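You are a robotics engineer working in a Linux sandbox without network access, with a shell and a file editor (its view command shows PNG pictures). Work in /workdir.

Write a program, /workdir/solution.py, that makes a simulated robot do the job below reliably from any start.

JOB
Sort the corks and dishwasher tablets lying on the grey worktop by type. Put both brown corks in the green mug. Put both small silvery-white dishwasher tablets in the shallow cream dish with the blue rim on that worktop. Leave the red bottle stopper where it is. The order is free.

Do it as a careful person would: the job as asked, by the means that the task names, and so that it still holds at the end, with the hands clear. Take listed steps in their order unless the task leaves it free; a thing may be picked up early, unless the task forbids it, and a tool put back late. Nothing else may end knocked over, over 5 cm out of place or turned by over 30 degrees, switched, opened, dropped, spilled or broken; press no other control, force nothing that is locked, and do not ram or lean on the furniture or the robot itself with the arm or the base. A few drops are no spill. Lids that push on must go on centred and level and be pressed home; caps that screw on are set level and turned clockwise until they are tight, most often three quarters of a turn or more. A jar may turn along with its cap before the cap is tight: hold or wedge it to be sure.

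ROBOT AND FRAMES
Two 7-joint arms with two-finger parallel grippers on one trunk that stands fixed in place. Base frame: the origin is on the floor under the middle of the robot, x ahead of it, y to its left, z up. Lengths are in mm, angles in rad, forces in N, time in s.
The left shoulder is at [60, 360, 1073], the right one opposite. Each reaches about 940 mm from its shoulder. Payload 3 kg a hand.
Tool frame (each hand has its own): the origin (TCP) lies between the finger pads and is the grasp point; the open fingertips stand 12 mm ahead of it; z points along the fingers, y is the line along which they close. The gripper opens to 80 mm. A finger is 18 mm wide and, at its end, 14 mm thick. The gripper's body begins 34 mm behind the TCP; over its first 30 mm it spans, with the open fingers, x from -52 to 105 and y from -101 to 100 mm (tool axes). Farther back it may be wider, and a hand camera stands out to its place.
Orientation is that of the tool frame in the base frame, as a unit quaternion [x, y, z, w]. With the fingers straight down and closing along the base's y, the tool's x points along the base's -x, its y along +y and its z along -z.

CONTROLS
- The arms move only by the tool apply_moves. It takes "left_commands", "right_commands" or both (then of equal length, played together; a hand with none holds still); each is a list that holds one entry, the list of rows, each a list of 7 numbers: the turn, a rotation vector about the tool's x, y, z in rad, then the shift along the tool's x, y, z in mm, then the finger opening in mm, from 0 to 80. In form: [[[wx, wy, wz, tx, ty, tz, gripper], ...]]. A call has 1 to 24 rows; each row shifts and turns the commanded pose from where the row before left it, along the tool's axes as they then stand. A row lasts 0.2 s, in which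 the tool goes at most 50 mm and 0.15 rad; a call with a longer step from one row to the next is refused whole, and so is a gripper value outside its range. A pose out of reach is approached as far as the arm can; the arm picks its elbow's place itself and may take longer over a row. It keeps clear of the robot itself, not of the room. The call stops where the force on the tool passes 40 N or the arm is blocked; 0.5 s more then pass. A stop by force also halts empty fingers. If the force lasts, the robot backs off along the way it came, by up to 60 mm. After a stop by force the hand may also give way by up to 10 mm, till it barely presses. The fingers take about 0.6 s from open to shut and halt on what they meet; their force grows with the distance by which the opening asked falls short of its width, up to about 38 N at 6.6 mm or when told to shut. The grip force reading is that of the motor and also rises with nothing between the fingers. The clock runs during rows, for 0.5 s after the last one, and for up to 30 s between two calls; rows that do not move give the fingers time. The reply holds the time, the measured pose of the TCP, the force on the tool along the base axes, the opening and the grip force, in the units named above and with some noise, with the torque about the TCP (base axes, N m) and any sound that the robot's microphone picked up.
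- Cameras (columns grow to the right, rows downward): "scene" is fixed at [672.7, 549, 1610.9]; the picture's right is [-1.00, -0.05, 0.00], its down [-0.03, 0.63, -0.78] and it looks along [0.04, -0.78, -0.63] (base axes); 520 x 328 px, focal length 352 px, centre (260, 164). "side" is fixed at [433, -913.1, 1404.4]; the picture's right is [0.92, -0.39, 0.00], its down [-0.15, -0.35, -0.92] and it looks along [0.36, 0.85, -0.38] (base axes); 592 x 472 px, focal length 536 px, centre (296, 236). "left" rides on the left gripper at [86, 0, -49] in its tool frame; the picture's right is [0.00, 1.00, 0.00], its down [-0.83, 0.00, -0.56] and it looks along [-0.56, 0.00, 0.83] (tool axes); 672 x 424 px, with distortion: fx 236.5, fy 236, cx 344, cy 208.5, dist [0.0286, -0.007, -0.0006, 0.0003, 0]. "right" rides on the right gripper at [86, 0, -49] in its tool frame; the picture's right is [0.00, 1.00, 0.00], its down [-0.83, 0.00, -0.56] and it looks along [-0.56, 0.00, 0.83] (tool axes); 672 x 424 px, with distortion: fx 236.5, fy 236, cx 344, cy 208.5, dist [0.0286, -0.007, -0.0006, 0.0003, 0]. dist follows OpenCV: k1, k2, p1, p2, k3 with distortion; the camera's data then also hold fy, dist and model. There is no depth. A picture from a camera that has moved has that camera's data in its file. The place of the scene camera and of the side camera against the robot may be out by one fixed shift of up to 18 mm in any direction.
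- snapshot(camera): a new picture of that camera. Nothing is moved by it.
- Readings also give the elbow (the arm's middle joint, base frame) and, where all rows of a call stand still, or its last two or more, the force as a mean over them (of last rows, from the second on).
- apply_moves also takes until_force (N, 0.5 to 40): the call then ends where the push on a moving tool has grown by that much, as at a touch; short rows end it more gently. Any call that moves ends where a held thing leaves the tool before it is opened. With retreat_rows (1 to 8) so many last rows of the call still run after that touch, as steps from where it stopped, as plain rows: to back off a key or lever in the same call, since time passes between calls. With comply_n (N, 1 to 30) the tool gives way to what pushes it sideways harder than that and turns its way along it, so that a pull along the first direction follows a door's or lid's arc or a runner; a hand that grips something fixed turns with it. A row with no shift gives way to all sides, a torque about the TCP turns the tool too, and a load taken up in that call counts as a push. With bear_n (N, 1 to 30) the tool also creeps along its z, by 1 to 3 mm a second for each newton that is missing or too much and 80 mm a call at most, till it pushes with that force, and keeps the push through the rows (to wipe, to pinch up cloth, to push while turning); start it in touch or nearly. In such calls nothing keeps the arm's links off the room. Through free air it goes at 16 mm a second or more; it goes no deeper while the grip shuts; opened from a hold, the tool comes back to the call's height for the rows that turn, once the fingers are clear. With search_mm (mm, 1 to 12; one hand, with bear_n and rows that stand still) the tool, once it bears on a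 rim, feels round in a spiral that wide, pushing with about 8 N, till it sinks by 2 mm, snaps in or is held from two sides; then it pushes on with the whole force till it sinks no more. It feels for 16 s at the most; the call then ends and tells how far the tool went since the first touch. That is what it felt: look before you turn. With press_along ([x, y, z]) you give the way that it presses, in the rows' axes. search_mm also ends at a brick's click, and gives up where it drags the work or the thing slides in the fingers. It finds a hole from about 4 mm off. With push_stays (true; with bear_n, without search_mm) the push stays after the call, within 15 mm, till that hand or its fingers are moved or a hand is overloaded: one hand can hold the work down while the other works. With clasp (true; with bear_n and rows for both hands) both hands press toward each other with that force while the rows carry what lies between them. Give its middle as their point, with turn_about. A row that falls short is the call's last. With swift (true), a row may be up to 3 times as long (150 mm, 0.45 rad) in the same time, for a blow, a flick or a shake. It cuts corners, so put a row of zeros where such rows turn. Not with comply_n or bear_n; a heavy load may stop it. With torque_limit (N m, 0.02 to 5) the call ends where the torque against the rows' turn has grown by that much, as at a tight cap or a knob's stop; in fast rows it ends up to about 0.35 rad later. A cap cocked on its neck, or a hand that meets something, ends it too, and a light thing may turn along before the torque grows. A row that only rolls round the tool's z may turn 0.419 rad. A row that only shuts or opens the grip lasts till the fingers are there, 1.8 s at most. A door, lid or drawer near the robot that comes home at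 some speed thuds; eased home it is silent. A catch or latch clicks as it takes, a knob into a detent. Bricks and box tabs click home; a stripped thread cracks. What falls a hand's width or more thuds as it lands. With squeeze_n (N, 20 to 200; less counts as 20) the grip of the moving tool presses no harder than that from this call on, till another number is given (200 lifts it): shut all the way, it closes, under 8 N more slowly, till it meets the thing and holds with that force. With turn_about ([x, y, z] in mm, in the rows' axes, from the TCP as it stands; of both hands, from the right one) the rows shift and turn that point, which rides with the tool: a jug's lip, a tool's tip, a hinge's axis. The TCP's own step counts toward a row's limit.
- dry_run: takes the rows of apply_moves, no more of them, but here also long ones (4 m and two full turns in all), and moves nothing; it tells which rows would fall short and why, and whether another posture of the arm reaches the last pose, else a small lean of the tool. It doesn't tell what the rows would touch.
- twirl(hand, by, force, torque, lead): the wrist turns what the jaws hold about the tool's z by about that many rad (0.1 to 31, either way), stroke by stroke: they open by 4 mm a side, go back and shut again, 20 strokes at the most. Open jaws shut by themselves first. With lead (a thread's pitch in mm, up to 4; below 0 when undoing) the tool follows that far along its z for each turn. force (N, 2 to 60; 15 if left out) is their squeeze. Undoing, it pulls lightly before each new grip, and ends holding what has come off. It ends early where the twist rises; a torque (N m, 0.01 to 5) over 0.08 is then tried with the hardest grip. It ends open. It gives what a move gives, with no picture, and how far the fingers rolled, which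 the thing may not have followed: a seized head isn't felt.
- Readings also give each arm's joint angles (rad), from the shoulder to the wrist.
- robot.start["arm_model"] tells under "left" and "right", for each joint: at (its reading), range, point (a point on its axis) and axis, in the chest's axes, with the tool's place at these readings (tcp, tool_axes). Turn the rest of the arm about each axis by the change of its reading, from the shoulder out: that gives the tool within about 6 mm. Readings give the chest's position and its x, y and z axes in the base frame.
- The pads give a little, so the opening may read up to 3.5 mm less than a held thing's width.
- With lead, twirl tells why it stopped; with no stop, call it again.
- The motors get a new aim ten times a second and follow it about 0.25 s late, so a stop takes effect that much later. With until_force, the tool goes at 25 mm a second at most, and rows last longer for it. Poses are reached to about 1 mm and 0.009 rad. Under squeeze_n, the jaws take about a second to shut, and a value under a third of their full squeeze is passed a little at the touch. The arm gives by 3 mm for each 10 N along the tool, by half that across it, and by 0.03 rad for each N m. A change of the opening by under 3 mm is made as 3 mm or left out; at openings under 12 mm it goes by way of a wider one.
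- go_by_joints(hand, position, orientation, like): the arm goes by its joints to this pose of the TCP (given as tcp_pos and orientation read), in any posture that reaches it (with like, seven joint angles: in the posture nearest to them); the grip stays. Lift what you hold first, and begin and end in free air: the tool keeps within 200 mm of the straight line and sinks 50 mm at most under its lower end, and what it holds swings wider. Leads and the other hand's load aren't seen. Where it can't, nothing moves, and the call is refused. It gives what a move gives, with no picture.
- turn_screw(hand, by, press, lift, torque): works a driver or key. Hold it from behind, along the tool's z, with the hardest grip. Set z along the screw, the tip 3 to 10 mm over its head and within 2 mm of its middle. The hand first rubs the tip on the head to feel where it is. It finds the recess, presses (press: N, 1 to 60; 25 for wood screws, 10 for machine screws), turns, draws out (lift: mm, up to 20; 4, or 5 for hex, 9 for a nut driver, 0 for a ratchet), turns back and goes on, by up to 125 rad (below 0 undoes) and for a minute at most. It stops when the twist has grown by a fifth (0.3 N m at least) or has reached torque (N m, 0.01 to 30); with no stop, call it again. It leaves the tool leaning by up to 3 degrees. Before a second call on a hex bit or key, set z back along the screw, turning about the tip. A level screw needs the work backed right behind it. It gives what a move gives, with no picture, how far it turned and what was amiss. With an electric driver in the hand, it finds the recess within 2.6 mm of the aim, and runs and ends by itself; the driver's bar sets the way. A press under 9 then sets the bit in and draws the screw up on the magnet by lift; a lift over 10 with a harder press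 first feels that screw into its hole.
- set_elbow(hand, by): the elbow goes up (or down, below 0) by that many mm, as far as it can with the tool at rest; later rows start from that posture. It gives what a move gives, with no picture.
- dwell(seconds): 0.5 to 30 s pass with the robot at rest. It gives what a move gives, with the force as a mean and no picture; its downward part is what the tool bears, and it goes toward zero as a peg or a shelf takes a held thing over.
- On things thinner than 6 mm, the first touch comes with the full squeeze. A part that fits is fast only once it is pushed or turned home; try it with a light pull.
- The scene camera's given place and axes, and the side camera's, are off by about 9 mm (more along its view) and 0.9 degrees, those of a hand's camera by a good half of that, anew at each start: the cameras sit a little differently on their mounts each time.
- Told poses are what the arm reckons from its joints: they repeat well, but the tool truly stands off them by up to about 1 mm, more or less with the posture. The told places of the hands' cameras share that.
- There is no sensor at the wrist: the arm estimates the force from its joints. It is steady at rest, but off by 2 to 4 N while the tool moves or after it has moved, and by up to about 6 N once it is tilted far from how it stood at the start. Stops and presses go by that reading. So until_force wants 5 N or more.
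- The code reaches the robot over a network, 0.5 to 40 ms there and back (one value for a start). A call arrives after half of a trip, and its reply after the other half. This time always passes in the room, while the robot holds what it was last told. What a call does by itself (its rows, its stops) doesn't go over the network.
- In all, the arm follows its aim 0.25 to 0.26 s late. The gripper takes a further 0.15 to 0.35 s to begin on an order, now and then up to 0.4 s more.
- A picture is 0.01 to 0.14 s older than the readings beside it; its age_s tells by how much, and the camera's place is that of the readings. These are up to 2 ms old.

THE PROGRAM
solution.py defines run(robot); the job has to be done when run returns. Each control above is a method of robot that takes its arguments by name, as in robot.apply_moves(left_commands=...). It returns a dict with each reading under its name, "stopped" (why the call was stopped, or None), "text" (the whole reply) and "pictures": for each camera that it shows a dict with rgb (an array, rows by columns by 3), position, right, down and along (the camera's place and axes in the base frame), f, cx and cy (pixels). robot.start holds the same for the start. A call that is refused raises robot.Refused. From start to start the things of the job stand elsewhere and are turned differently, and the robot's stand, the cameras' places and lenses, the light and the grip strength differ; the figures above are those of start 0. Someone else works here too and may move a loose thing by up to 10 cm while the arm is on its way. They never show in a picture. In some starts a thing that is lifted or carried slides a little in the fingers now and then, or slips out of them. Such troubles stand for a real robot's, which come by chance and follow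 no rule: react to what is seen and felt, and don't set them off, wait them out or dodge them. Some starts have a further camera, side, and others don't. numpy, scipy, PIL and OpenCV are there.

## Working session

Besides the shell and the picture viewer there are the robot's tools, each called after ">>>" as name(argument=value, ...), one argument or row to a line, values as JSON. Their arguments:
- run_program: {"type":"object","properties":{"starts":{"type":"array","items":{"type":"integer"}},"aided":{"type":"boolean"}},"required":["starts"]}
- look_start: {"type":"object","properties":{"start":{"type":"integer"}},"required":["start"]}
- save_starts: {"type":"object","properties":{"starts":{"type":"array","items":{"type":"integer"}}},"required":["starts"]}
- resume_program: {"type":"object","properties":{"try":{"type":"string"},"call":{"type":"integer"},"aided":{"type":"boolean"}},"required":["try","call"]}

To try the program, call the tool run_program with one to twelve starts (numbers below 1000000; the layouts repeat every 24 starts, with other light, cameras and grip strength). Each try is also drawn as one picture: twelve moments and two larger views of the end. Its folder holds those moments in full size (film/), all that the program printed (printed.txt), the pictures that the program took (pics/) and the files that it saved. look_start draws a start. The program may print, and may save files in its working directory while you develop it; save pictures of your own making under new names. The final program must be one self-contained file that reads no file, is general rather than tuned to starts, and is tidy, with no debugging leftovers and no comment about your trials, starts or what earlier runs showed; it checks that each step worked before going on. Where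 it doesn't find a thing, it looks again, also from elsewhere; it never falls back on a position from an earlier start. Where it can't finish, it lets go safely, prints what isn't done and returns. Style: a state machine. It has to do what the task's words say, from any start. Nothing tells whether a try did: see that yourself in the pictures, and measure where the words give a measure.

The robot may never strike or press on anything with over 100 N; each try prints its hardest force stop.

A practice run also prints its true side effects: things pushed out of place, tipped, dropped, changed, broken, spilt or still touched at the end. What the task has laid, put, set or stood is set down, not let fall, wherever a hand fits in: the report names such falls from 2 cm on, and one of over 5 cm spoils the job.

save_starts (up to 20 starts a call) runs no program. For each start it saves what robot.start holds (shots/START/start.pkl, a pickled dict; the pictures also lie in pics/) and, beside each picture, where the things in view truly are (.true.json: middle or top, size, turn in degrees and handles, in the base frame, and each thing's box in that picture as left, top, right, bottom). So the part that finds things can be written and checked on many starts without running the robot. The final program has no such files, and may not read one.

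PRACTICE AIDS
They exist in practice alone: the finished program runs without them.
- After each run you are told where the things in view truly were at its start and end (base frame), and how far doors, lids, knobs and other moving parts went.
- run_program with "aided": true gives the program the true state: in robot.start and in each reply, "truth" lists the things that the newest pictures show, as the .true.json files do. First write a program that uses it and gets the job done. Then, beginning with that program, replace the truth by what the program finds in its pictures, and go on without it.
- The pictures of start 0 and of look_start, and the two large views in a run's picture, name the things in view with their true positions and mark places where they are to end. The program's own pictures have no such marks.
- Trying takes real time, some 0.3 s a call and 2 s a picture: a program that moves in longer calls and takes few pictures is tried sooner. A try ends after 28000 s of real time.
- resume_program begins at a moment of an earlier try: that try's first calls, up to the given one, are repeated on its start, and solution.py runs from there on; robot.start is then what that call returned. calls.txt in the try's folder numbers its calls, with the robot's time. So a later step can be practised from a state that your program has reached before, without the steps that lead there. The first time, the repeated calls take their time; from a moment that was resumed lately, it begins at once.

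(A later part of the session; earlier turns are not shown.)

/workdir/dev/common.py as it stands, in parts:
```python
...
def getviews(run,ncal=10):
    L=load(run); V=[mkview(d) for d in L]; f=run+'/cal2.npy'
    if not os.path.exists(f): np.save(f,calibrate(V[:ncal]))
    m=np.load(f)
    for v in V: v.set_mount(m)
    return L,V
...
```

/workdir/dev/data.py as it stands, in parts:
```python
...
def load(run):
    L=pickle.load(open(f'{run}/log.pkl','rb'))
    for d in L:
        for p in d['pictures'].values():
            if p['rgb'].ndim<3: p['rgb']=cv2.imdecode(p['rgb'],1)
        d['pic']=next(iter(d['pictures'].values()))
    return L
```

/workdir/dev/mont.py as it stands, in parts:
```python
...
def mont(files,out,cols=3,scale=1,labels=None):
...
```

```bash
cd /workdir && cat src/b_see.py
```

```text
# ------------------------------------------------------------------------------------ camera

class View:
    """A picture of the hand camera, with the camera's place and what the fingers hide."""

    def __init__(self, picture, pose, opening, carried=None):
        self.rgb = np.ascontiguousarray(picture["rgb"], np.uint8)
        self.lens = np.array([[picture["f"], 0, picture["cx"]],
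                              [0, picture.get("fy", picture["f"]), picture["cy"]], [0, 0, 1.0]])
        self.dist = np.array(picture.get("dist", np.zeros(5)), float)
        self.told_place = np.array(picture["position"], float)
        self.told_axes = Rotation.from_matrix(
            np.array([picture["right"], picture["down"], picture["along"]]).T).as_matrix()
        self.pose, self.opening, self.carried = pose, opening, carried
        self.set_mount(np.zeros(6))

    def set_mount(self, mount):
        """Correct the told place by a shift and a turn, both in the camera's axes."""
        self.place = self.told_place + self.told_axes @ mount[:3]
        self.axes = self.told_axes @ Rotation.from_rotvec(mount[3:]).as_matrix()
        self.cues = {}
        self.clear = np.ones(self.rgb.shape[:2], np.uint8)
        pad = lattice((-11, 11), (-2, 16), (-9, 11))
        stem = np.r_[lattice((-11, 11), (7, 17), (-6,)), lattice((-13, 13), (11, 29), (-36,))]
        parts = [(part + [0, self.opening / 2, 0]) * [1, side, 1]
                 for part in (pad, stem) for side in (-1, 1)]
        parts.append(lattice((-24, 22), (-60, 60), (-36,)))
        if self.carried is not None:
            parts.append(self.carried)
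        for part in parts:
            pixels, _ = self.project(part @ tool_axes(self.pose).T + self.pose[:3])
            cv2.fillConvexPoly(self.clear, cv2.convexHull(np.int32(pixels)), 0)

    def project(self, points):
        """Pixels and depths of points in the base frame."""
        local = (points - self.place) @ self.axes
        depth = local[..., 2]
        x, y = np.clip(np.moveaxis(local[..., :2], -1, 0) / np.maximum(depth, 1e-3), -2, 2)
        k1, k2, p1, p2, k3 = self.dist
        r2 = x * x + y * y
        gain = 1 + r2 * (k1 + r2 * (k2 + r2 * k3))
        u = x * gain + 2 * p1 * x * y + p2 * (r2 + 2 * x * x)
        v = y * gain + 2 * p2 * x * y + p1 * (r2 + 2 * y * y)
        return np.stack([u, v], -1) * self.lens.diagonal()[:2] + self.lens[:2, 2], depth

    def rays(self, pixels):
        """Directions of pixels in the camera's axes, at unit depth."""
        flat = cv2.undistortPoints(np.float64(pixels)[:, None], self.lens, self.dist)[:, 0]
        return np.c_[flat, np.ones(len(flat))]

    def cue(self, name):
        """A picture in which one kind of thing is bright; NaN where the hand hides the view."""
        if name not in self.cues:
            plain = np.moveaxis(cv2.GaussianBlur(np.float32(self.rgb), (0, 0), 0.7), -1, 0)
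            r, g, b = np.log(plain + 12)
            green = plain[1] - plain[2] - 2 * np.maximum(plain[0] - 1.1 * plain[1], 0)
            image = {"light": (r + g + b) / 3, "brown": r - b, "red": r - g, "blue": b - r,
                     "green": np.log(np.maximum(green, 0) + 50)}[name]
            self.cues[name] = np.where(self.clear, image, np.nan).astype(np.float32)
        return self.cues[name]

    def read(self, name, pixels):
        grid = np.float32(pixels).reshape(-1, pixels.shape[-2], 2)
        values = cv2.remap(self.cue(name), grid, None, cv2.INTER_LINEAR, borderValue=np.nan)
        return values.reshape(pixels.shape[:-1])

    def read_at(self, name, points):
        return self.read(name, self.project(points)[0])


def calibrate(views):
    """The camera's offset on its mount that makes features agree between the views, or None."""
    sift = cv2.SIFT_create(1500, contrastThreshold=0.015, enable_precise_upscale=True)
    found = []
    for view in views:
        mask = cv2.erode(view.clear, np.ones((41, 41), np.uint8))
        keys, marks = sift.detectAndCompute(cv2.cvtColor(view.rgb, cv2.COLOR_RGB2GRAY), mask)
        if len(keys) > 10:
            marks = np.sqrt(marks / marks.sum(1, keepdims=True))
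            found.append((view, view.rays([key.pt for key in keys]), marks))

    def misfit(mount, one, two, rays_one, rays_two):
        turn = Rotation.from_rotvec(mount[3:]).as_matrix()
        axes_one, axes_two = one.told_axes @ turn, two.told_axes @ turn
        base = two.told_place - one.told_place + (two.told_axes - one.told_axes) @ mount[:3]
        u, v = rays_one @ axes_one.T, rays_two @ axes_two.T
        line_two, line_one = np.cross(base, u), np.cross(v, base)
        slope = np.c_[(line_two @ axes_two)[:, :2], (line_one @ axes_one)[:, :2]]
        return one.lens[0, 0] * (line_two * v).sum(1) / (np.linalg.norm(slope, axis=1) + 1e-9)

    pairs = []
    for (one, rays_one, marks_one), (two, rays_two, marks_two) in itertools.combinations(found, 2):
        nearest = cv2.BFMatcher().knnMatch(marks_one, marks_two, k=2)
        i, j = np.array([(m.queryIdx, m.trainIdx) for m, rival in nearest
                         if m.distance < 0.75 * rival.distance], int).reshape(-1, 2).T
        likely = np.abs(misfit(np.zeros(6), one, two, rays_one[i], rays_two[j])) < 12
        pairs.append((one, two, rays_one[i[likely]], rays_two[j[likely]]))
    if sum(len(pair[2]) for pair in pairs) < 150:
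        return None

    def misfits(mount):
        return np.concatenate([misfit(mount, *pair) for pair in pairs] + [0.3 * mount / spread])

    mount, spread = np.zeros(6), np.repeat([5.0, 0.01], 3)
    for tolerance in (2.0, 0.7, 0.4):
        mount = least_squares(misfits, mount, loss="cauchy", f_scale=tolerance, x_scale=spread).x
    return mount if np.median(np.abs(misfits(mount))) < 1.5 else None


class DepthMap:
    """Stereo depth from two views that stand side by side, the first at the picture's left."""

    def __init__(self, one, two):
        base = two.place - one.place
        down = unit(np.cross(one.axes[:, 2], base))
        self.place, self.axes = one.place, np.c_[unit(base), down, np.cross(unit(base), down)]
        span, focal = 112, one.lens[0, 0]
        height, width = one.rgb.shape[0], one.rgb.shape[1] + span
        self.lens = np.array([[focal, 0, (width + span) / 2], [0, focal, height / 2], [0, 0, 1]])
        images, clear = [], []
        for view in (one, two):
            maps = cv2.initUndistortRectifyMap(view.lens, view.dist, self.axes.T @ view.axes,
                                               self.lens, (width, height), cv2.CV_32FC1)
            smooth = cv2.GaussianBlur(view.rgb, (0, 0), 0.7)
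            images.append(cv2.remap(smooth, *maps, cv2.INTER_LINEAR))
            mask = cv2.erode(view.clear, np.ones((5, 5), np.uint8))
            clear.append(cv2.remap(mask, *maps, cv2.INTER_NEAREST) > 0)
        matcher = cv2.StereoSGBM_create(
            8, span - 16, 5, P1=300, P2=2400, disp12MaxDiff=1, preFilterCap=31, uniquenessRatio=8,
            speckleWindowSize=100, speckleRange=1, mode=cv2.STEREO_SGBM_MODE_HH)
        shift = matcher.compute(*images) / 16.0
        row, column = np.mgrid[:height, :width]
        partner = np.clip(np.rint(column - shift).astype(int), 0, width - 1)
        good = (shift > 8) & clear[0] & clear[1][row, partner]
        self.depth = np.float32(
            np.where(good, focal * np.linalg.norm(base) / np.maximum(shift, 1), np.nan))

    def points(self):
        row, column = np.nonzero(np.isfinite(self.depth))
        rays = np.c_[column, row, np.ones(len(row))] @ np.linalg.inv(self.lens).T
        return rays * self.depth[row, column, None] @ self.axes.T + self.place

    def behind(self, points):
        """How far a sheet of points lies behind the surface seen; NaN where none was seen."""
        local = (points - np.float32(self.place)) @ np.float32(self.lens @ self.axes.T).T
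        pixels = local[..., :2] / np.maximum(local[..., 2:], 1e-3)
        return local[..., 2] - cv2.remap(self.depth, pixels, None, cv2.INTER_NEAREST,
                                         borderValue=np.nan)


def worktop_height(depth_maps):
    """The commonest height ahead of the robot."""
    points = np.concatenate([depth.points() for depth in depth_maps])
    z = points[(points[:, 0] > 450) & (points[:, 0] < 1050), 2]
    counts, edges = np.histogram(z, np.arange(600, 1100, 2))
    peak = edges[ndimage.gaussian_filter1d(counts * 1.0, 2).argmax()] + 1
    return float(np.median(z[np.abs(z - peak) < 10]))


# --------------------------------------------------------------------------- finding things

# The cue that shows a thing against its surroundings, and a contrast that is clear in that cue.
CUES = {"cork": ("brown", 0.25), "tablet": ("light", 0.12),
        "mug": ("green", 0.2), "dish": ("blue", 0.12)}
GOOD_FIT = 0.5


def outline(thing, view, count=48):
    """Evenly spaced points on the thing's outline, and its outward directions in the picture."""
    corners = thing.corners()
    pixels, _ = view.project(corners)
    loop = cv2.convexHull(np.float32(pixels), returnPoints=False)[:, 0]
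    loop = np.r_[loop, loop[0]]
    sides = np.diff(pixels[loop], axis=0)
    run = np.r_[0, np.cumsum(np.linalg.norm(sides, axis=1))]
    at = (np.arange(count) + 0.5) / count * run[-1]
    points = np.stack([np.interp(at, run, c) for c in corners[loop].T], 1)
    side = unit(sides[np.clip(np.searchsorted(run, at) - 1, 0, len(sides) - 1)])
    return points, np.c_[side[:, 1], -side[:, 0]]


def outline_scores(thing, views, shifts, slack):
    """For each shift of the thing, how well the pictures show an edge all round it."""
    cue, contrast = CUES[thing.kind]
    total, seen = np.zeros(len(shifts)), np.zeros(len(shifts))
    for view in views:
        points, outward = outline(thing, view)
        pixels, depth = view.project(points + shifts[:, None])
        step = outward * max(1.2, slack * view.lens[0, 0] / max(depth.mean(), 30))
        inside, outside = view.read(cue, pixels - step), view.read(cue, pixels + step)
        if thing.kind == "dish":
            width = outward * 2.2 * view.lens[0, 0] / max(depth.mean(), 30)
            inside = view.read(cue, pixels - 0.5 * width)
            outside = (view.read(cue, pixels - 2 * width - step)
                       + view.read(cue, pixels + width + step)) / 2
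        edge = (inside - outside) / contrast
        total += np.nansum(edge / (0.5 + np.abs(edge)), 1) / len(points)
        seen += np.isfinite(edge).mean(1)
    return total / np.maximum(seen, 0.5)


def fit(guess, views, reach, free_height=False):
    """The place and turn within reach of the guess at which the thing's outline fits best."""
    best, step = guess, reach / 4
    turns = np.linspace(-np.pi / 2, np.pi / 2, 12, endpoint=False)
    shifts = lattice(range(-4, 5), range(-4, 5), (0,))
    for level in itertools.count(1):
        tried = []
        for turn in (0,) if guess.upright_round else turns:
            thing = Thing(best.kind, best.size, best.foot, best.yaw + turn)
            scores = outline_scores(thing, views, shifts * step, 0.7 * step)
            thing.foot, thing.score = best.foot + shifts[scores.argmax()] * step, scores.max()
            tried.append(thing)
        best = max(tried, key=lambda t: t.score)
        if step < 0.5 and level > 3:
            return best
        step, turns = step * 0.6, np.array([-1, 0, 1]) * rad(12) * 0.6 ** (level - 1)
        shifts = lattice(range(-2, 3), range(-2, 3), range(-2, 3) if free_height else (0,))


def likely_places(kind, views, level):
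    """Where a thing of this kind may stand, from the views laid over each other as a plan."""
    cue, contrast = CUES[kind]
    length, width, height = SIZES[kind][0]
    cell = 3
    xs, ys = np.arange(450, 1130, cell), np.arange(-650, 350, cell)
    z = level + (height if kind == "dish" else height / 2)
    plan = np.stack(np.broadcast_arrays(xs[:, None], ys, z), -1)
    radius = np.hypot(*np.mgrid[-25:26, -25:26]) * cell
    if kind == "dish":
        core = np.abs(radius - length / 2 + 1) < 3
        round_it = np.abs(np.abs(radius - length / 2 + 1) - 8) < 3
    else:
        core, round_it = radius < width / 2, np.abs(radius - length / 2 - 12) < 4
    pattern = np.float32(core / core.sum() - round_it / round_it.sum())
    total, seen = np.zeros(plan.shape[:2]), np.zeros(plan.shape[:2])
    for view in views:
        image = view.read_at(cue, plan)
        known = np.isfinite(image)
        if known.any():
            filled = np.where(known, image, np.median(image[known]))
            total += np.tanh(cv2.filter2D(filled, -1, pattern) / (3 * contrast))
            seen += cv2.blur(np.float32(known), (9, 9))
    response = total / np.maximum(seen, max(1, len(views) / 3))
    i, j = np.nonzero((response == ndimage.maximum_filter(response, 9)) & (response > 0.06))
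    order = np.argsort(-response[i, j])
    return np.c_[xs[i], ys[j], np.full(len(i), level)][order]


def looks_right(thing, views):
    """Whether a cork or tablet stands out from all round it, and has the right colour."""
    if thing.kind not in GOAL:
        return True
    core = lattice(*[(-4, 0, 4)] * 3) + thing.middle
    around = ring(thing.size[0] / 2 + 14, 0) + thing.foot
    red, brown = (np.mean([np.nanmedian(view.read_at(cue, core))
                           - np.nanmedian(view.read_at(cue, around)) for view in views])
                  for cue in ("red", "brown"))
    thing.dbg = (round(float(red), 2), round(float(brown), 2))
    if outline_scores(thing, views, np.zeros((1, 3)), 4.0)[0] < GOOD_FIT:
        return False
    return 0.05 < red < 0.7 * brown if thing.kind == "cork" else brown < 0.2 and red < 0.15


def refine(guess, views, room, reach):
    """The guess fitted to the views that show it, in its best way of resting; None if none do."""
    showing = [view for view in views if room.shows(view, guess)]
    if not showing:
        return None
    free_height = len(showing) > 2
    best = None
    for size in SIZES[guess.kind]:
        thing = fit(Thing(guess.kind, size, guess.foot), showing, reach, free_height)
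        if best is None or thing.score > best.score + 0.05:
            best = thing
        if not 0.3 < best.score < 0.8:
            break
    showing = [view for view in showing if room.shows(view, best)]
    if showing and best.score > GOOD_FIT and looks_right(best, showing):
        return best
    return None


def find(kind, views, room, level, near=None):
    """The things of this kind that the views show, the surest first."""
    places = likely_places(kind, views, level)
    if near is not None:
        places = places[np.linalg.norm(places[:, :2] - near[:2], axis=1) < 160]
    size = SIZES[kind][0]
    fitted = [refine(Thing(kind, size, place), views, room, 30 if kind == "mug" else 12)
              for place in places[:10 if kind in GOAL else 3]]
    things = []
    for thing in sorted(filter(None, fitted), key=lambda t: -t.score):
        if all(thing.gap_to(other) > 0.8 * size[1] for other in things):
            things.append(thing)
    return things
```

```bash
cd /workdir && cat src/c_room.py && cat dev/common.py dev/base.py dev/t2.py dev/build.sh dev/data.py dev/mont.py
```

```text
# --------------------------------------------------------------------------------- obstacles

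class Room:
    """The worktop's height, and the distance to whatever stands on it or hangs over it."""
    CELL = 6.0
    LOWEST = 30.0   # lower things are lost in the noise of the stereo depth

    def __init__(self, depth_maps):
        self.level = worktop_height(depth_maps)
        self.corner = np.array([460.0, -680.0, self.level])
        shape = (114, 170, 86)
        cells = np.float32(np.moveaxis(np.indices(shape), 0, -1) * self.CELL + self.corner)
        self.cells = cells.reshape(-1, shape[2], 3)
        solid, empty = np.zeros((2, *self.cells.shape[:2]), np.int8)
        for depth in depth_maps:
            behind = depth.behind(self.cells)
            solid += (behind > -1) & (behind < 45)
            empty += behind < -8
        high = self.cells[..., 2] > self.level + self.LOWEST
        self.solid = ((solid >= 2) & (solid > empty) & high).reshape(shape)
        self.measure()

    def leave_out(self, thing):
        """Take a thing out of the map, as its own shape is known better."""
        apart = np.linalg.norm(self.cells[..., :2] - thing.foot[:2], axis=-1)
        inside = (apart < thing.size[0] / 2 + 16) & (self.cells[..., 2] < thing.top + 25)
        self.solid &= ~inside.reshape(self.solid.shape)
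        self.measure()

    def measure(self):
        labels, _ = ndimage.label(self.solid)
        self.solid &= (np.bincount(labels.ravel()) >= 40)[labels]
        self.field = np.float32((ndimage.distance_transform_edt(~self.solid) - 0.5) * self.CELL)

    def distance(self, points):
        index = (points - self.corner) / self.CELL
        inside = np.clip(index, 0, np.array(self.field.shape) - 1)
        within = ndimage.map_coordinates(self.field, np.moveaxis(inside, -1, 0), order=1)
        return within + np.linalg.norm(index - inside, axis=-1) * self.CELL

    def shows(self, view, thing):
        """Whether most of the thing's outline is in the picture, with nothing in front of it."""
        points, _ = outline(thing, view)
        if np.isfinite(view.read_at("light", points)).mean() < (0.8 if thing.kind in GOAL else 0.4):
            return False
        way = view.place - thing.middle
        sight = thing.middle + np.arange(thing.size[0], np.linalg.norm(way), 6)[:, None] * unit(way)
        return thing.kind not in GOAL or (self.distance(sight) > 0).all()


# -------------------------------------------------------------------------- the arm's body

def balls(radius, *axes):
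    centres = lattice(*axes)
    return np.c_[centres, np.full(len(centres), radius)]


# Balls (x, y, z, radius) that fill the hand, in the tool frame.
ACROSS = np.linspace(-89, 89, 11)
HAND = np.concatenate([
    balls(13, (-9, 9), ACROSS, (-48,)), balls(13, (-13, 13), ACROSS, (-69,)),
    balls(13, (-17, 17), ACROSS, (-90,)),
    balls(15, (-39,), (-3, 3), (-62, -78)),                                 # the box on its back
    [[88, 0, -52, 19], [70, 0, -66, 9], [57, 0, -75, 9], [44, 0, -84, 9]],  # the camera
    balls(45, (0,), (0,), (-130, -165, -200, -225)),
    balls(24, (-8, 8), (-48, -70), (-126,)), [[0, 56, -112, 14]]])
FINGER = np.concatenate([
    balls(4, (-5.5, 0, 5.5), (3.5, 10.5), (8, 1, -5)),
    balls(6, (-4, 4), (13,), (-12,)), balls(6, (-4, 4), (17,), (-21,)),
    balls(6, (-5, 5), (21,), (-30,))])
# Balls (along the forearm, to its left, radius) that fill the wrist, from the wrist's centre.
WRIST = np.array([[0, 0, 55], [0, 45, 55], [0, 82, 50], [-65, 75, 45], [-130, 45, 45],
                  [-195, 0, 60], [-270, 0, 60]], float)


def fingers(opening):
    left = FINGER + [0, opening / 2, 0, 0]
    return np.r_[left, left * [1, -1, 1, 1]]


def posture(poses):
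    """With the elbow up: the wrist's centre, the forearm's direction and its left, and by how
    much the pose lies beyond what the joints allow."""
    axes = tool_axes(poses)
    z = axes[..., 2]
    flange = poses[..., :3] - HAND_LENGTH * z
    forearm = outward = unit((flange - SHOULDER) * [1, 1, 0])
    for _ in range(2):
        offset = unit(forearm - dot(forearm, z) * z)
        wrist = flange - WRIST_OFFSET * offset
        reach = np.linalg.norm(wrist - SHOULDER, axis=-1, keepdims=True)
        corner = (FOREARM ** 2 + reach ** 2 - UPPER_ARM ** 2) / (2 * FOREARM * reach)
        pitch = (np.arcsin((wrist - SHOULDER)[..., 2:] / reach)
                 - np.arccos(np.clip(corner, -1, 1)) - FOREARM_KINK)
        forearm = np.cos(pitch) * unit((wrist - SHOULDER) * [1, 1, 0]) + np.sin(pitch) * [0, 0, 1]
    bend = np.arccos(np.clip(dot(forearm, z), -1, 1)) * np.sign(dot(offset, outward))
    left = np.cross(offset, z)
    about = poses[..., 3:4] - np.arctan2(outward[..., 1:2], outward[..., :1])
    spin = np.arctan2(-dot(axes[..., 0], left), -dot(axes[..., 0], offset))
    spin = about + wrapped(spin - about)
    beyond = [reach - (UPPER_ARM + FOREARM - 3), 300 - reach, 100 * (0.25 - bend),
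              100 * (spin - rad(200)), 100 * (rad(-108) - spin)]
    return wrist, forearm, left, np.maximum(beyond, 0).sum(0)[..., 0]


def placed(points, poses):
    """Points of the tool frame in the base frame, for each pose."""
    return points[:, :3] @ np.swapaxes(tool_axes(poses), -1, -2) + poses[..., None, :3]


def body(poses, tip):
    """Centres and radii of the balls at the tip, of the hand and of the wrist, for each pose."""
    wrist, forearm, left, _ = posture(poses)
    arm = (wrist[..., None, :] + WRIST[:, :1] * forearm[..., None, :]
           + WRIST[:, 1:2] * left[..., None, :])
    hand = np.r_[tip, HAND]
    return np.concatenate([placed(hand, poses), arm], -2), np.r_[hand[:, 3], WRIST[:, 2]]
import sys; sys.path.insert(0,'dev')
from data import *; from sol import *; from mont import mont
import os, time
np.set_printoptions(precision=1,suppress=True,linewidth=200)
def mkview(d):
    st=d['state']; pose=pose_of(np.array(st['right_tcp_pos']),Rotation.from_quat(st['right_orientation']).as_matrix(),.8)
    return View(d['pic'],pose,st['right_width'])
def getviews(run,ncal=10):
    L=load(run); V=[mkview(d) for d in L]; f=run+'/cal2.npy'
    if not os.path.exists(f): np.save(f,calibrate(V[:ncal]))
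    m=np.load(f)
    for v in V: v.set_mount(m)
    return L,V
NAMES={'cork':'cork','dishwasher detergent tablet':'tablet','mug':'mug','dishwasher tablet dish':'dish'}
def truths(T):
    out=[]
    for t in T:
        k=NAMES.get(t['name'])
        if not k: continue
        c=np.array(t['centre'],float); y=np.radians(t['yaw'])
        if k=='mug': c[:2]-=19.5*heading(y)[:2]
        if k=='cork': y+=np.pi/2
        out.append(Thing(k,SIZES[k][0],c-[0,0,SIZES[k][0][2]/2-(.5 if k=='tablet' else -.5 if k in('dish','mug') else 0)],y))
    return out
def draw(v,things,col=(0,0,255),sc=2,im=None,mask=True):
    if im is None:
        im=cv2.resize(v.rgb[...,::-1],None,fx=sc,fy=sc,interpolation=cv2.INTER_CUBIC)
        if mask:
            cs,_=cv2.findContours(cv2.resize(1-v.clear,None,fx=sc,fy=sc),cv2.RETR_LIST,cv2.CHAIN_APPROX_SIMPLE); cv2.drawContours(im,cs,-1,(255,255,0),1)
    for t in things:
        p,n=outline(t,v); px=(v.project(p)[0]+.5)*sc-.5
        for q in px: cv2.circle(im,tuple(np.int32(np.round(q))),1,col,-1)
    return im
import numpy as np, pickle, time, math
from scipy.spatial.transform import Rotation as Rot
np.set_printoptions(precision=2,suppress=True,linewidth=200)
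DOWN=np.diag([-1.,1.,-1.])
def ori(yaw=0,lean=0,roll=0,spin=0):
    return Rot.from_euler('z',yaw,degrees=True).as_matrix()@Rot.from_euler('y',-lean,degrees=True).as_matrix()@Rot.from_euler('x',roll,degrees=True).as_matrix()@DOWN@Rot.from_euler('z',spin,degrees=True).as_matrix()
class X:
    def __init__(s,robot):
        s.r=robot; s.last=robot.start; s.grip={h:80 for h in ('left','right')}; s.log=[]
    def pose(s,h):
        return np.array(s.last[h+'_tcp_pos']),Rot.from_quat(s.last[h+'_orientation']).as_matrix()
    def rows(s,h,way,grip,step=40,turn=.13):
        p,R=s.pose(h); out=[]
        for q,Q in way:
            q=np.array(q,float); w=Rot.from_matrix(R.T@Q).as_rotvec()
            n=max(1,math.ceil(np.linalg.norm(q-p)/step),math.ceil(np.linalg.norm(w)/turn))
            d=(q-p)/n
            for i in range(n):
                out.append([*map(float,w/n),*map(float,R.T@d),float(grip)]); R=R@Rot.from_rotvec(w/n).as_matrix()
            p=q
        return out
    def go(s,h,p,R,grip=None,step=40,**kw):
        if grip is not None: s.grip[h]=grip
        rows=s.rows(h,[(p,R)],s.grip[h],step)
        for i in range(0,len(rows),24):
            t=time.time()
            s.last=s.r.apply_moves(**{h+'_commands':[rows[i:i+24]]},**kw)
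            q,Q=s.pose(h)
            print('go',h,np.array(p),'err',q-p,np.degrees(Rot.from_matrix(Q@R.T).as_rotvec()),s.last['stopped'],'F',s.last[h+'_ft_force'],'w',s.last[h+'_width'],s.last[h+'_grip_force'],'t',s.last['time'],list(s.last['pictures']),'%.1fs'%(time.time()-t))
            if s.last['stopped']: break
        return s.last
    def fingers(s,h,w,n=5,**kw):
        s.grip[h]=w
        s.last=s.r.apply_moves(**{h+'_commands':[[[0,0,0,0,0,0,w]]*n]},**kw)
        print('fingers',w,s.last[h+'_width'],s.last[h+'_grip_force'],s.last['time'])
    def snap(s,c,tag=''):
        t=time.time()
        r=s.r.snapshot(camera=c)
        d=dict(r); d['pictures']={k:dict(v) for k,v in r['pictures'].items()}; d['tag']=tag; d['state']={k:v for k,v in s.last.items() if k!='pictures'}
        s.log.append(d); print('snap',c,tag,list(r.keys())[:6],'%.1fs'%(time.time()-t)); return r
    def save(s):
        pickle.dump(s.log,open('log.pkl','wb'))
from common import *
out=[]
for s in (0,1,2,4,6):
    L,V=getviews(f'runs/005_start{s}')
    t0=time.time(); room=Room([DepthMap(a,b) for a,b in zip(V[:6],V[1:7])]); print('==',s,round(room.level,1),'%.1fs'%(time.time()-t0))
    T=truths(L[3]['truth'])
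    for k in SIZES:
        t0=time.time(); F=find(k,V[:10],room,room.level)
        print(' ',k,'%.1fs'%(time.time()-t0),*[f"{f.foot-min([t for t in T if t.kind==k],key=f.gap_to).foot} {f.size[2]} {f.score:.2f} {getattr(f,'dbg','')}" for f in F])
        if k=='mug': room.leave_out(F[0])
    h=(room.solid*np.arange(86)).max(2)*6
    im=cv2.applyColorMap(np.uint8(h*.5),cv2.COLORMAP_TURBO); im[h==0]=0; im=cv2.resize(im,None,fx=3.5,fy=3.5,interpolation=0)
    dy=-50 if s in(2,6) else 0
    for cx,cy,r in ((850,-165,36),(909,75,78),(950,-355,41),(1010,-265,36),(761,-441,4),(701,-553,4),(860,-471,4)): cv2.circle(im,(int(((cy+dy+680)/6+.5)*3.5),int(((cx-460)/6+.5)*3.5)),int(r/6*3.5),(255,255,255),1)
    out.append(im)
L=load('runs/003_start0')
for d in L[-2:]:
    st=d['state']; pose=pose_of(np.array(st['right_tcp_pos']),Rotation.from_quat(st['right_orientation']).as_matrix(),.8)
    v=View(d['pic'],pose_of(np.array(st['left_tcp_pos']),Rotation.from_quat(st['left_orientation']).as_matrix(),.8),80)
    c,r=body(pose,fingers(80)); px,dep=v.project(c); im=cv2.resize(v.rgb[...,::-1],None,fx=1.6,fy=1.6); m=np.zeros(im.shape[:2],np.uint8)
    for q,dd,rr in zip(px,dep,r): cv2.circle(m,tuple(np.int32(q*1.6)),int(rr*236/dd*1.6),1,-1)
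    cv2.drawContours(im,cv2.findContours(m,cv2.RETR_LIST,cv2.CHAIN_APPROX_SIMPLE)[0],-1,(0,0,255),1)
    out.append(im[200:640,150:745])
mont(out[:4]+out[5:],'out/m.png',3)
#!/bin/bash
cd /workdir; cat src/[a-y]_*.py > dev/sol.py
import pickle, cv2, numpy as np, glob
def load(run):
    L=pickle.load(open(f'{run}/log.pkl','rb'))
    for d in L:
        for p in d['pictures'].values():
            if p['rgb'].ndim<3: p['rgb']=cv2.imdecode(p['rgb'],1)
        d['pic']=next(iter(d['pictures'].values()))
    return L
import sys, cv2, numpy as np
def mont(files,out,cols=3,scale=1,labels=None):
    ims=[]
    for i,f in enumerate(files):
        im=cv2.imread(f) if isinstance(f,str) else f.copy()
        if scale!=1: im=cv2.resize(im,None,fx=scale,fy=scale,interpolation=cv2.INTER_CUBIC if scale>1 else cv2.INTER_AREA)
        if labels: cv2.putText(im,str(labels[i]),(4,18),0,0.6,(0,255,255),2)
        ims.append(im)
    h=max(i.shape[0] for i in ims); w=max(i.shape[1] for i in ims)
    rows=(len(ims)+cols-1)//cols
    M=np.zeros((rows*h,cols*w,3),np.uint8)
    for k,i in enumerate(ims):
        M[k//cols*h:k//cols*h+i.shape[0],k%cols*w:k%cols*w+i.shape[1]]=i
    cv2.imwrite(out,M)
```

View /workdir/start0/pics/000_scene.png

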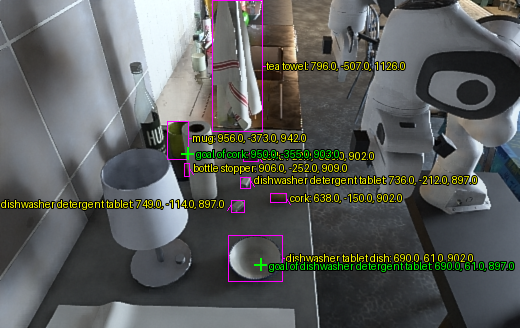

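```bash
cd /workdir && nproc && free -g | head -2 && cat solution.py && ls runs/006_start9 runs/006_start9/pics && cat runs/006_start9/printed.txt | head -60
```

```text
2
               total        used        free      shared  buff/cache   available
Mem:               3           0           3           0           0           3
import numpy as np, pickle, time, math
from scipy.spatial.transform import Rotation as Rot
np.set_printoptions(precision=2,suppress=True,linewidth=200)
DOWN=np.diag([-1.,1.,-1.])
def ori(yaw=0,lean=0,roll=0,spin=0):
    return Rot.from_euler('z',yaw,degrees=True).as_matrix()@Rot.from_euler('y',-lean,degrees=True).as_matrix()@Rot.from_euler('x',roll,degrees=True).as_matrix()@DOWN@Rot.from_euler('z',spin,degrees=True).as_matrix()
class X:
    def __init__(s,robot):
        s.r=robot; s.last=robot.start; s.grip={h:80 for h in ('left','right')}; s.log=[]
    def pose(s,h):
        return np.array(s.last[h+'_tcp_pos']),Rot.from_quat(s.last[h+'_orientation']).as_matrix()
    def rows(s,h,way,grip,step=40,turn=.13):
        p,R=s.pose(h); out=[]
        for q,Q in way:
            q=np.array(q,float); w=Rot.from_matrix(R.T@Q).as_rotvec()
            n=max(1,math.ceil(np.linalg.norm(q-p)/step),math.ceil(np.linalg.norm(w)/turn))
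            d=(q-p)/n
            for i in range(n):
                out.append([*map(float,w/n),*map(float,R.T@d),float(grip)]); R=R@Rot.from_rotvec(w/n).as_matrix()
            p=q
        return out
    def go(s,h,p,R,grip=None,step=40,**kw):
        if grip is not None: s.grip[h]=grip
        rows=s.rows(h,[(p,R)],s.grip[h],step)
        for i in range(0,len(rows),24):
            t=time.time()
            s.last=s.r.apply_moves(**{h+'_commands':[rows[i:i+24]]},**kw)
            q,Q=s.pose(h)
            print('go',h,np.array(p),'err',q-p,np.degrees(Rot.from_matrix(Q@R.T).as_rotvec()),s.last['stopped'],'F',s.last[h+'_ft_force'],'w',s.last[h+'_width'],s.last[h+'_grip_force'],'t',s.last['time'],list(s.last['pictures']),'%.1fs'%(time.time()-t))
            if s.last['stopped']: break
        return s.last
    def fingers(s,h,w,n=5,**kw):
        s.grip[h]=w
        s.last=s.r.apply_moves(**{h+'_commands':[[[0,0,0,0,0,0,w]]*n]},**kw)
        print('fingers',w,s.last[h+'_width'],s.last[h+'_grip_force'],s.last['time'])
    def snap(s,c,tag=''):
        t=time.time()
        r=s.r.snapshot(camera=c)
        d=dict(r); d['pictures']={k:dict(v) for k,v in r['pictures'].items()}; d['tag']=tag; d['state']={k:v for k,v in s.last.items() if k!='pictures'}
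        s.log.append(d); print('snap',c,tag,list(r.keys())[:6],'%.1fs'%(time.time()-t)); return r
    def save(s):
        pickle.dump(s.log,open('log.pkl','wb'))
def tr(x,n):
    return [(t['centre'],t['yaw'],t['tilt']) for t in x.snap('right')['truth'] if t['name']==n]
def run(robot):
    x=X(robot)
    x.go('left',[430,360,1250],ori(0,0))
    x.go('right',[560,-320,1100],ori(0,0,0,-90))
    x.go('right',[560,-320,1100],ori(0,0,0,-180))
    x.go('right',[778-8-20,-330,960],ori(0,25,0,180),50); x.snap('right','hover')
    x.go('right',[778-8,-330,906],ori(0,25,0,180),50,step=15)
    x.fingers('right',0,squeeze_n=20); print('T',tr(x,'cork'))
    x.go('right',[760,-325,960],ori(0,25,0,180))
    x.go('right',[800,-320,1040],ori(0,45,0,180)); print('T',tr(x,'cork'))
    x.go('right',[900,-325,1040],ori(0,45,0,180)); x.snap('right','pre')
    for lean in (25,35,45,50,55,60):
        p=np.array([850,-355,1000.]); R=ori(0,lean,0,180)
        for X_ in range(925,1010,5):
            r=robot.dry_run(right_commands=[x.rows('right',[(p,R),([X_,-355,1000],R)],80,1000,3)])
            if 'every row' not in r['text']: print('T',lean,X_,r['text']); break
    x.go('right',[975,-355,1035],ori(0,50,0,180)); x.snap('right','above')
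    x.go('right',[986,-355,1003],ori(0,50,0,180),step=10,until_force=6); print('T',tr(x,'cork'), x.last['right_joint angles'])
    x.fingers('right',32);  print('T',tr(x,'cork'))
    x.go('right',[975,-355,1035],ori(0,50,0,180),step=15); x.fingers('right',70); x.snap('right','in')
    x.go('right',[950,-345,1040],ori(0,45,0,180)); x.snap('right','in')
    x.go('right',[900,-325,1040],ori(0,45,0,180))
    x.go('right',[700,-300,1040],ori(0,25,0,180))
    x.go('right',[688-8-20,-150,960],ori(0,25,0,180),50)
    x.go('right',[688-8,-150,906],ori(0,25,0,180),50,step=15)
    x.fingers('right',0,squeeze_n=20); print('T',tr(x,'cork'))
    x.go('right',[670,-150,960],ori(0,25,0,180))
    x.go('right',[700,-310,1000],ori(0,35,0,180))
    x.go('right',[800,-320,1040],ori(0,45,0,180))
    x.go('right',[900,-325,1040],ori(0,45,0,180))
    x.go('right',[986,-355,1035],ori(0,52,0,180)); print('T',tr(x,'cork'))
    x.fingers('right',70); x.snap('right','in')
    x.go('right',[950,-345,1040],ori(0,45,0,180)); x.snap('right','in')
    x.go('right',[900,-325,1040],ori(0,45,0,180))
    x.go('right',[700,-300,1040],ori(0,25,0,180))
    x.save()
runs/006_start9:
calls.txt
film
film.png
log.pkl
pics
printed.txt
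solution.py

runs/006_start9/pics:
000_left.json
000_left.png
000_right.json
000_right.png
000_scene.json
000_scene.png
000_side.json
000_side.png
007_right.json
007_right.png
010_right.json
010_right.png
014_right.json
014_right.png
016_right.json
016_right.png
099_right.json
099_right.png
102_right.json
102_right.png
104_right.json
104_right.png
107_right.json
107_right.png
110_right.json
110_right.png
117_right.json
117_right.png
125_right.json
125_right.png
127_right.json
127_right.png
129_right.json
129_right.png
go left [ 430  360 1250] err [-0.1 -0.4  0. ] [-0.23 -0.11 -0.11] None F [-1.8, -1.3, 0.4] w 80.1 0.1 t 2.0 [] 1.6s
go right [ 560 -320 1100] err [-0.2  0.5  0.6] [0.   0.   0.08] None F [0.4, -0.4, 0.0] w 80.1 0.1 t 5.1 [] 2.4s
go right [ 560 -320 1100] err [0.  0.5 0.3] [ 0.11 -0.11  0.34] None F [0.2, -1.5, -0.1] w 80.1 0.1 t 8.2 [] 2.3s
go right [ 750 -330  960] err [ 0.5 -1.8  0.2] [-0.1   0.15 -0.61] None F [1.5, -0.7, -0.7] w 49.9 0.1 t 10.1 [] 1.5s
snap right hover ['stopped', 'text', 'taken', 'truth', 'pictures'] 0.9s
go right [ 770 -330  906] err [-0.5  0.1  0.3] [-0.3  -0.29  0.29] None F [0.9, -0.2, 0.3] w 49.9 0.0 t 11.5 [] 1.1s
fingers 0 22.7 18.2 14.0
snap right  ['stopped', 'text', 'taken', 'truth', 'pictures'] 0.6s
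T [([688.0, -150.0, 902.0], -90.0, 90), ([778.0, -330.0, 902.0], -90.0, 90)]
go right [ 760 -325  960] err [ 0.1 -0.2 -0.3] [ 0.05  0.4  -0.22] None F [2.4, -0.4, -1.1] w 22.7 18.4 t 14.9 [] 1.3s
go right [ 800 -320 1040] err [0.1 0.  1.1] [ 0.42 -0.28  0.18] None F [2.3, -0.5, 0.1] w 22.7 18.5 t 16.0 [] 1.5s
snap right  ['stopped', 'text', 'taken', 'truth', 'pictures'] 0.9s
T [([688.0, -150.0, 902.0], -90.0, 90), ([810.0, -320.0, 1039.0], -95.0, 110)]
go right [ 900 -325 1040] err [-0.3 -0.6 -1.3] [ 0.04 -0.03 -0.11] None F [2.2, -0.6, -1.5] w 22.7 18.5 t 17.3 [] 1.5s
snap right pre ['stopped', 'text', 'taken', 'truth', 'pictures'] 0.7s
T 25 945 right hand would fall short: row 2 (row 2: the arm is stretched; short by 3.0 mm and 0.0 rad; no clear posture reaches the last pose from here; it does with the tool turned by [0.0, -0.524, 0.0] rad about the base axes)
T 35 975 right hand would fall short: row 2 (row 2: the arm is stretched; short by 7.0 mm and 0.0 rad; no clear posture reaches the last pose from here)
T 45 995 right hand would fall short: row 2 (row 2: the arm is stretched; short by 7.0 mm and 0.0 rad; no clear posture reaches the last pose from here)
T 50 1000 right hand would fall short: row 2 (row 2: the arm is stretched; short by 7.0 mm and 0.0 rad; no clear posture reaches the last pose from here)
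T 55 1005 right hand would fall short: row 2 (row 2: the arm is stretched; short by 6.0 mm and 0.0 rad; no clear posture reaches the last pose from here)
T 60 1005 right hand would fall short: row 2 (row 2: the arm is stretched; short by 4.0 mm and 0.0 rad; no clear posture reaches the last pose from here)
go right [ 975 -355 1035] err [0.  0.  0.7] [-0.15  0.31  0.06] None F [3.0, -0.5, -1.4] w 22.7 18.8 t 19.2 [] 2.5s
snap right above ['stopped', 'text', 'taken', 'truth', 'pictures'] 0.8s
go right [ 986 -355 1003] err [ 0.5 -0.2 -0.3] [ 0.   -0.16 -0.  ] None F [2.2, -0.4, -0.2] w 22.7 18.3 t 21.1 [] 4.8s
snap right  ['stopped', 'text', 'taken', 'truth', 'pictures'] 1.0s
T [([688.0, -150.0, 902.0], -90.0, 90), ([996.0, -355.0, 1002.0], -97.0, 115)] [0.049, 1.159, -0.087, 0.771, 0.129, 0.339, -3.192]
fingers 32 31.7 0.0 23.1
snap right  ['stopped', 'text', 'taken', 'truth', 'pictures'] 0.7s
T [([688.0, -150.0, 902.0], -90.0, 90), ([1010.0, -360.0, 912.0], -79.0, 90)]
go right [ 975 -355 1035] err [-0.5  0.9 -0.2] [ 0.   -0.31 -0.  ] None F [2.5, 0.4, -0.7] w 31.7 0.1 t 24.2 [] 1.7s
fingers 70 69.7 0.1 26.1
snap right in ['stopped', 'text', 'taken', 'truth', 'pictures'] 0.7s
go right [ 950 -345 1040] err [-0.1 -0.7 -0.8] [ 0.17 -0.03  0.19] None F [2.6, 0.4, -0.1] w 69.7 0.1 t 27.6 [] 2.8s
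snap right in ['stopped', 'text', 'taken', 'truth', 'pictures'] 1.0s
go right [ 900 -325 1040] err [0.9 0.5 0.3] [-0.27 -0.03 -0.24] None F [2.5, 0.3, 0.0] w 69.7 0.0 t 28.7 [] 1.5s
go right [ 700 -300 1040] err [-0.3 -0.1  0.5] [ 0.25 -0.07 -0.06] None F [1.5, -0.1, -1.1] w 69.7 0.0 t 30.6 [] 1.4s
go right [ 660 -150  960] err [-1.  -1.3 -0.4] [-0.34  0.04 -0.07] None F [2.4, -1.5, -0.6] w 49.7 0.0 t 32.9 [] 1.3s
go right [ 680 -150  906] err [-0.5  1.   0.4] [0.15 0.04 0.39] None F [0.9, -0.6, -0.4] w 49.7 0.1 t 34.9 [] 1.7s
fingers 0 23.1 17.8 37.4
snap right  ['stopped', 'text', 'taken', 'truth', 'pictures'] 0.6s
T [([688.0, -149.0, 904.0], -90.0, 90), ([1010.0, -360.0, 912.0], -79.0, 90)]
go right [ 670 -150  960] err [-0.3  0.2 -0.7] [ 0.02  0.04 -0.11] None F [2.7, -0.9, -1.4] w 22.9 16.8 t 38.4 [] 1.0s
go right [ 700 -310 1000] err [0.4 1.1 0.2] [ 0.    0.09 -0.  ] None F [2.0, -0.3, 0.0] w 22.9 16.5 t 40.7 [] 2.9s
go right [ 800 -320 1040] err [ 0.3 -1.6  0.3] [-0.11 -0.13 -0.04] None F [2.0, 0.4, -1.3] w 22.9 17.0 t 42.5 [] 2.1s
go right [ 900 -325 1040] err [-1.4  0.1 -0.2] [ 0.   -0.13 -0.  ] None F [1.9, -0.1, -0.1] w 22.9 17.0 t 43.8 [] 1.6s
go right [ 986 -355 1035] err [ 0.7 -0.7 -0.2] [ 0.   0.2 -0. ] None F [1.5, 0.0, 0.2] w 22.9 16.8 t 45.2 [] 2.8s
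snap right  ['stopped', 'text', 'taken', 'truth', 'pictures'] 0.8s
T [([996.0, -356.0, 1037.0], -97.0, 111), ([1010.0, -360.0, 912.0], -79.0, 90)]
fingers 70 69.5 0.0 47.5
snap right in ['stopped', 'text', 'taken', 'truth', 'pictures'] 0.7s
go right [ 950 -345 1040] err [ 0.   0.9 -0.1] [ 0.19 -0.13 -0.17] None F [2.0, -0.6, 0.0] w 69.5 0.1 t 48.7 [] 2.0s
snap right in ['stopped', 'text', 'taken', 'truth', 'pictures'] 0.7s
go right [ 900 -325 1040] err [ 0.4 -0.2  0.1] [-0.13  0.44  0.32] None F [3.3, -0.1, -0.9] w 69.5 0.0 t 50.4 [] 1.5s
go right [ 700 -300 1040] err [ 0.3  0.1 -0.5] [ 0.11 -0.54  0.02] None F [1.4, -1.0, 0.1] w 69.5 0.0 t 52.2 [] 1.4s
```

```bash
cd /workdir && cat dev/summ.py && python3 dev/summ.py 2>&1 | head -40; cat runs/005_start0/printed.txt | head -40
```

```text
import pickle, json, glob, sys
import numpy as np
def truth(s):
    T={}
    for f in glob.glob(f'shots/{s}/pics/*.true.json'):
        for t in json.load(open(f))['things']:
            T[(t['name'],tuple(t['centre']))]=t
    return [T[k] for k in sorted(T)]
if __name__=='__main__':
  for s in range(24):
    st=pickle.load(open(f'shots/{s}/start.pkl','rb'))
    print('==',s,list(st['pictures']),st['left_tcp_pos'],st['right_tcp_pos'], st['chest position'])
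    for t in truth(s):
        print('   ',t['name'][:22].ljust(22),t['centre'],t.get('size'),t.get('yaw'),t.get('tilt'),t.get('foot_top_z'),t.get('handles',''))
== 0 ['scene', 'right', 'left', 'side'] [476.3, 91.2, 1200.1] [486.2, -342.3, 1203.6] [0.0, -0.1, 1073.0]
    bottle stopper         [906.0, -252.0, 909.0] [36.0, 36.0, 30.0] 100.0 0 [894.0, 924.0] 
    cork                   [638.0, -150.0, 902.0] [24.0, 24.0, 44.0] -90.0 90 [887.0, 916.0] 
    cork                   [728.0, -330.0, 902.0] [24.0, 24.0, 44.0] -90.0 90 [887.0, 916.0] 
    dishwasher detergent t [736.0, -212.0, 897.0] [34.0, 22.0, 15.0] -109.0 0 [890.0, 905.0] 
    dishwasher detergent t [749.0, -114.0, 897.0] [34.0, 22.0, 15.0] -126.0 0 [890.0, 905.0] 
    dishwasher tablet dish [690.0, 61.0, 902.0] [124.0, 124.0, 23.0] -113.0 0 [890.0, 913.0] 
    mug                    [956.0, -373.0, 942.0] [121.0, 82.0, 95.0] -70.0 0 [894.0, 989.0] [[975.0, -423.0, 948.0]]
    tea towel              [796.0, -507.0, 1126.0] None None None None 
== 1 ['scene', 'right', 'left', 'side'] [479.3, 78.9, 1256.3] [526.6, -340.4, 1212.1] [0.0, 0.1, 1072.8]
    bottle stopper         [915.0, -261.0, 909.0] [36.0, 36.0, 30.0] 144.0 0 [894.0, 924.0] 
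    cork                   [638.0, -150.0, 902.0] [24.0, 24.0, 44.0] -90.0 90 [887.0, 916.0] 
    cork                   [728.0, -330.0, 902.0] [24.0, 24.0, 44.0] -90.0 90 [887.0, 916.0] 
    dishwasher detergent t [688.0, -86.0, 897.0] [34.0, 22.0, 15.0] 111.0 0 [890.0, 905.0] 
    dishwasher detergent t [789.0, -280.0, 897.0] [34.0, 22.0, 15.0] 138.0 0 [890.0, 905.0] 
    dishwasher tablet dish [662.0, 54.0, 902.0] [124.0, 124.0, 23.0] -136.0 0 [890.0, 913.0] 
    kitchen roll           [850.0, -165.0, 1002.0] [72.0, 68.0, 225.0] -90.0 0 [890.0, 1115.0] 
    mug                    [956.0, -373.0, 942.0] [121.0, 82.0, 95.0] -70.0 0 [894.0, 989.0] [[975.0, -423.0, 948.0]]
    tea towel              [796.0, -507.0, 1126.0] None None None None 
== 2 ['scene', 'right', 'left', 'side'] [555.7, 67.5, 1249.5] [497.9, -432.8, 1248.6] [0.0, 0.0, 1072.9]
    battery table lamp     [909.0, 25.0, 1036.0] [156.0, 149.0, 292.0] -90.0 0 [890.0, 1182.0] 
    bottle stopper         [937.0, -301.0, 909.0] [36.0, 36.0, 30.0] 105.0 0 [894.0, 924.0] 
    cork                   [638.0, -200.0, 902.0] [24.0, 24.0, 44.0] -90.0 90 [887.0, 916.0] 
    cork                   [728.0, -380.0, 902.0] [24.0, 24.0, 44.0] -90.0 90 [887.0, 916.0] 
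    dishwasher detergent t [663.0, -321.0, 897.0] [34.0, 22.0, 15.0] -63.0 0 [890.0, 905.0] 
    dishwasher detergent t [729.0, -181.0, 897.0] [34.0, 22.0, 15.0] -142.0 0 [890.0, 905.0] 
    dishwasher tablet dish [711.0, 8.0, 902.0] [124.0, 124.0, 23.0] 151.0 0 [890.0, 913.0] 
    mug                    [956.0, -423.0, 942.0] [121.0, 82.0, 95.0] -70.0 0 [894.0, 989.0] [[975.0, -473.0, 948.0]]
    tea towel              [796.0, -557.0, 1126.0] None None None None 
== 3 ['scene', 'right', 'left', 'side'] [484.4, 22.0, 1282.2] [476.7, -480.7, 1247.7] [-0.1, 0.0, 1073.0]
    bottle stopper         [925.0, -300.0, 909.0] [36.0, 36.0, 30.0] -90.0 0 [894.0, 924.0] 
    cork                   [638.0, -200.0, 902.0] [24.0, 24.0, 44.0] -90.0 90 [887.0, 916.0] 
    cork                   [728.0, -380.0, 902.0] [24.0, 24.0, 44.0] -90.0 90 [887.0, 916.0] 
    dishwasher detergent t [691.0, -125.0, 897.0] [34.0, 22.0, 15.0] -99.0 0 [890.0, 905.0] 
    dishwasher detergent t [805.0, -334.0, 897.0] [34.0, 22.0, 15.0] -128.0 0 [890.0, 905.0] 
    dishwasher tablet dish [679.0, 1.0, 902.0] [124.0, 124.0, 23.0] -17.0 0 [890.0, 913.0] 
    mug                    [956.0, -423.0, 942.0] [121.0, 82.0, 95.0] -70.0 0 [894.0, 989.0] [[975.0, -473.0, 948.0]]
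    tea towel              [796.0, -557.0, 1126.0] None None None None 
== 4 ['scene', 'right', 'left', 'side'] [512.1, 107.4, 1298.8] [437.9, -292.0, 1295.1] [-0.1, 0.2, 1072.8]
    bottle stopper         [932.0, -249.0, 909.0] [36.0, 36.0, 30.0] 36.0 0 [894.0, 924.0] 
```

```bash
cd /workdir && cat > dev/t3.py <<'E'
from common import *
L,V=getviews('runs/005_start6')
ims=[V[i].rgb[...,::-1] for i in (1,4,7,9,10,11)]
L=load('runs/006_start9')
ims+=[d['pic']['rgb'][...,::-1] for d in L if d['tag']][:6]
mont([np.ascontiguousarray(i) for i in ims],'out/m.png',3,labels=list(range(12)))
for d in load('runs/005_start6'): print(d['tag'],d['state']['right_tcp_pos'],d['state']['right_width'])
E
python3 dev/t3.py
```

```text
sweep [539.2, -419.2, 1220.1] 80.0
sweep [540.4, -340.2, 1219.5] 80.0
sweep [540.0, -260.7, 1220.4] 80.0
sweep [539.4, -179.3, 1221.0] 80.0
sweep [539.4, -100.4, 1219.7] 80.0
sweep [540.2, -19.9, 1220.2] 80.0
sweep [540.0, 59.8, 1220.3] 80.0
cal [579.2, -59.0, 1119.3] 80.0
cal [600.9, -170.4, 1148.9] 80.0
cal [579.3, -280.4, 1120.3] 80.0
hover [719.7, -95.3, 975.2] 49.9
hover [690.8, 5.9, 974.4] 49.9
hover [721.6, -227.0, 975.7] 49.9
```

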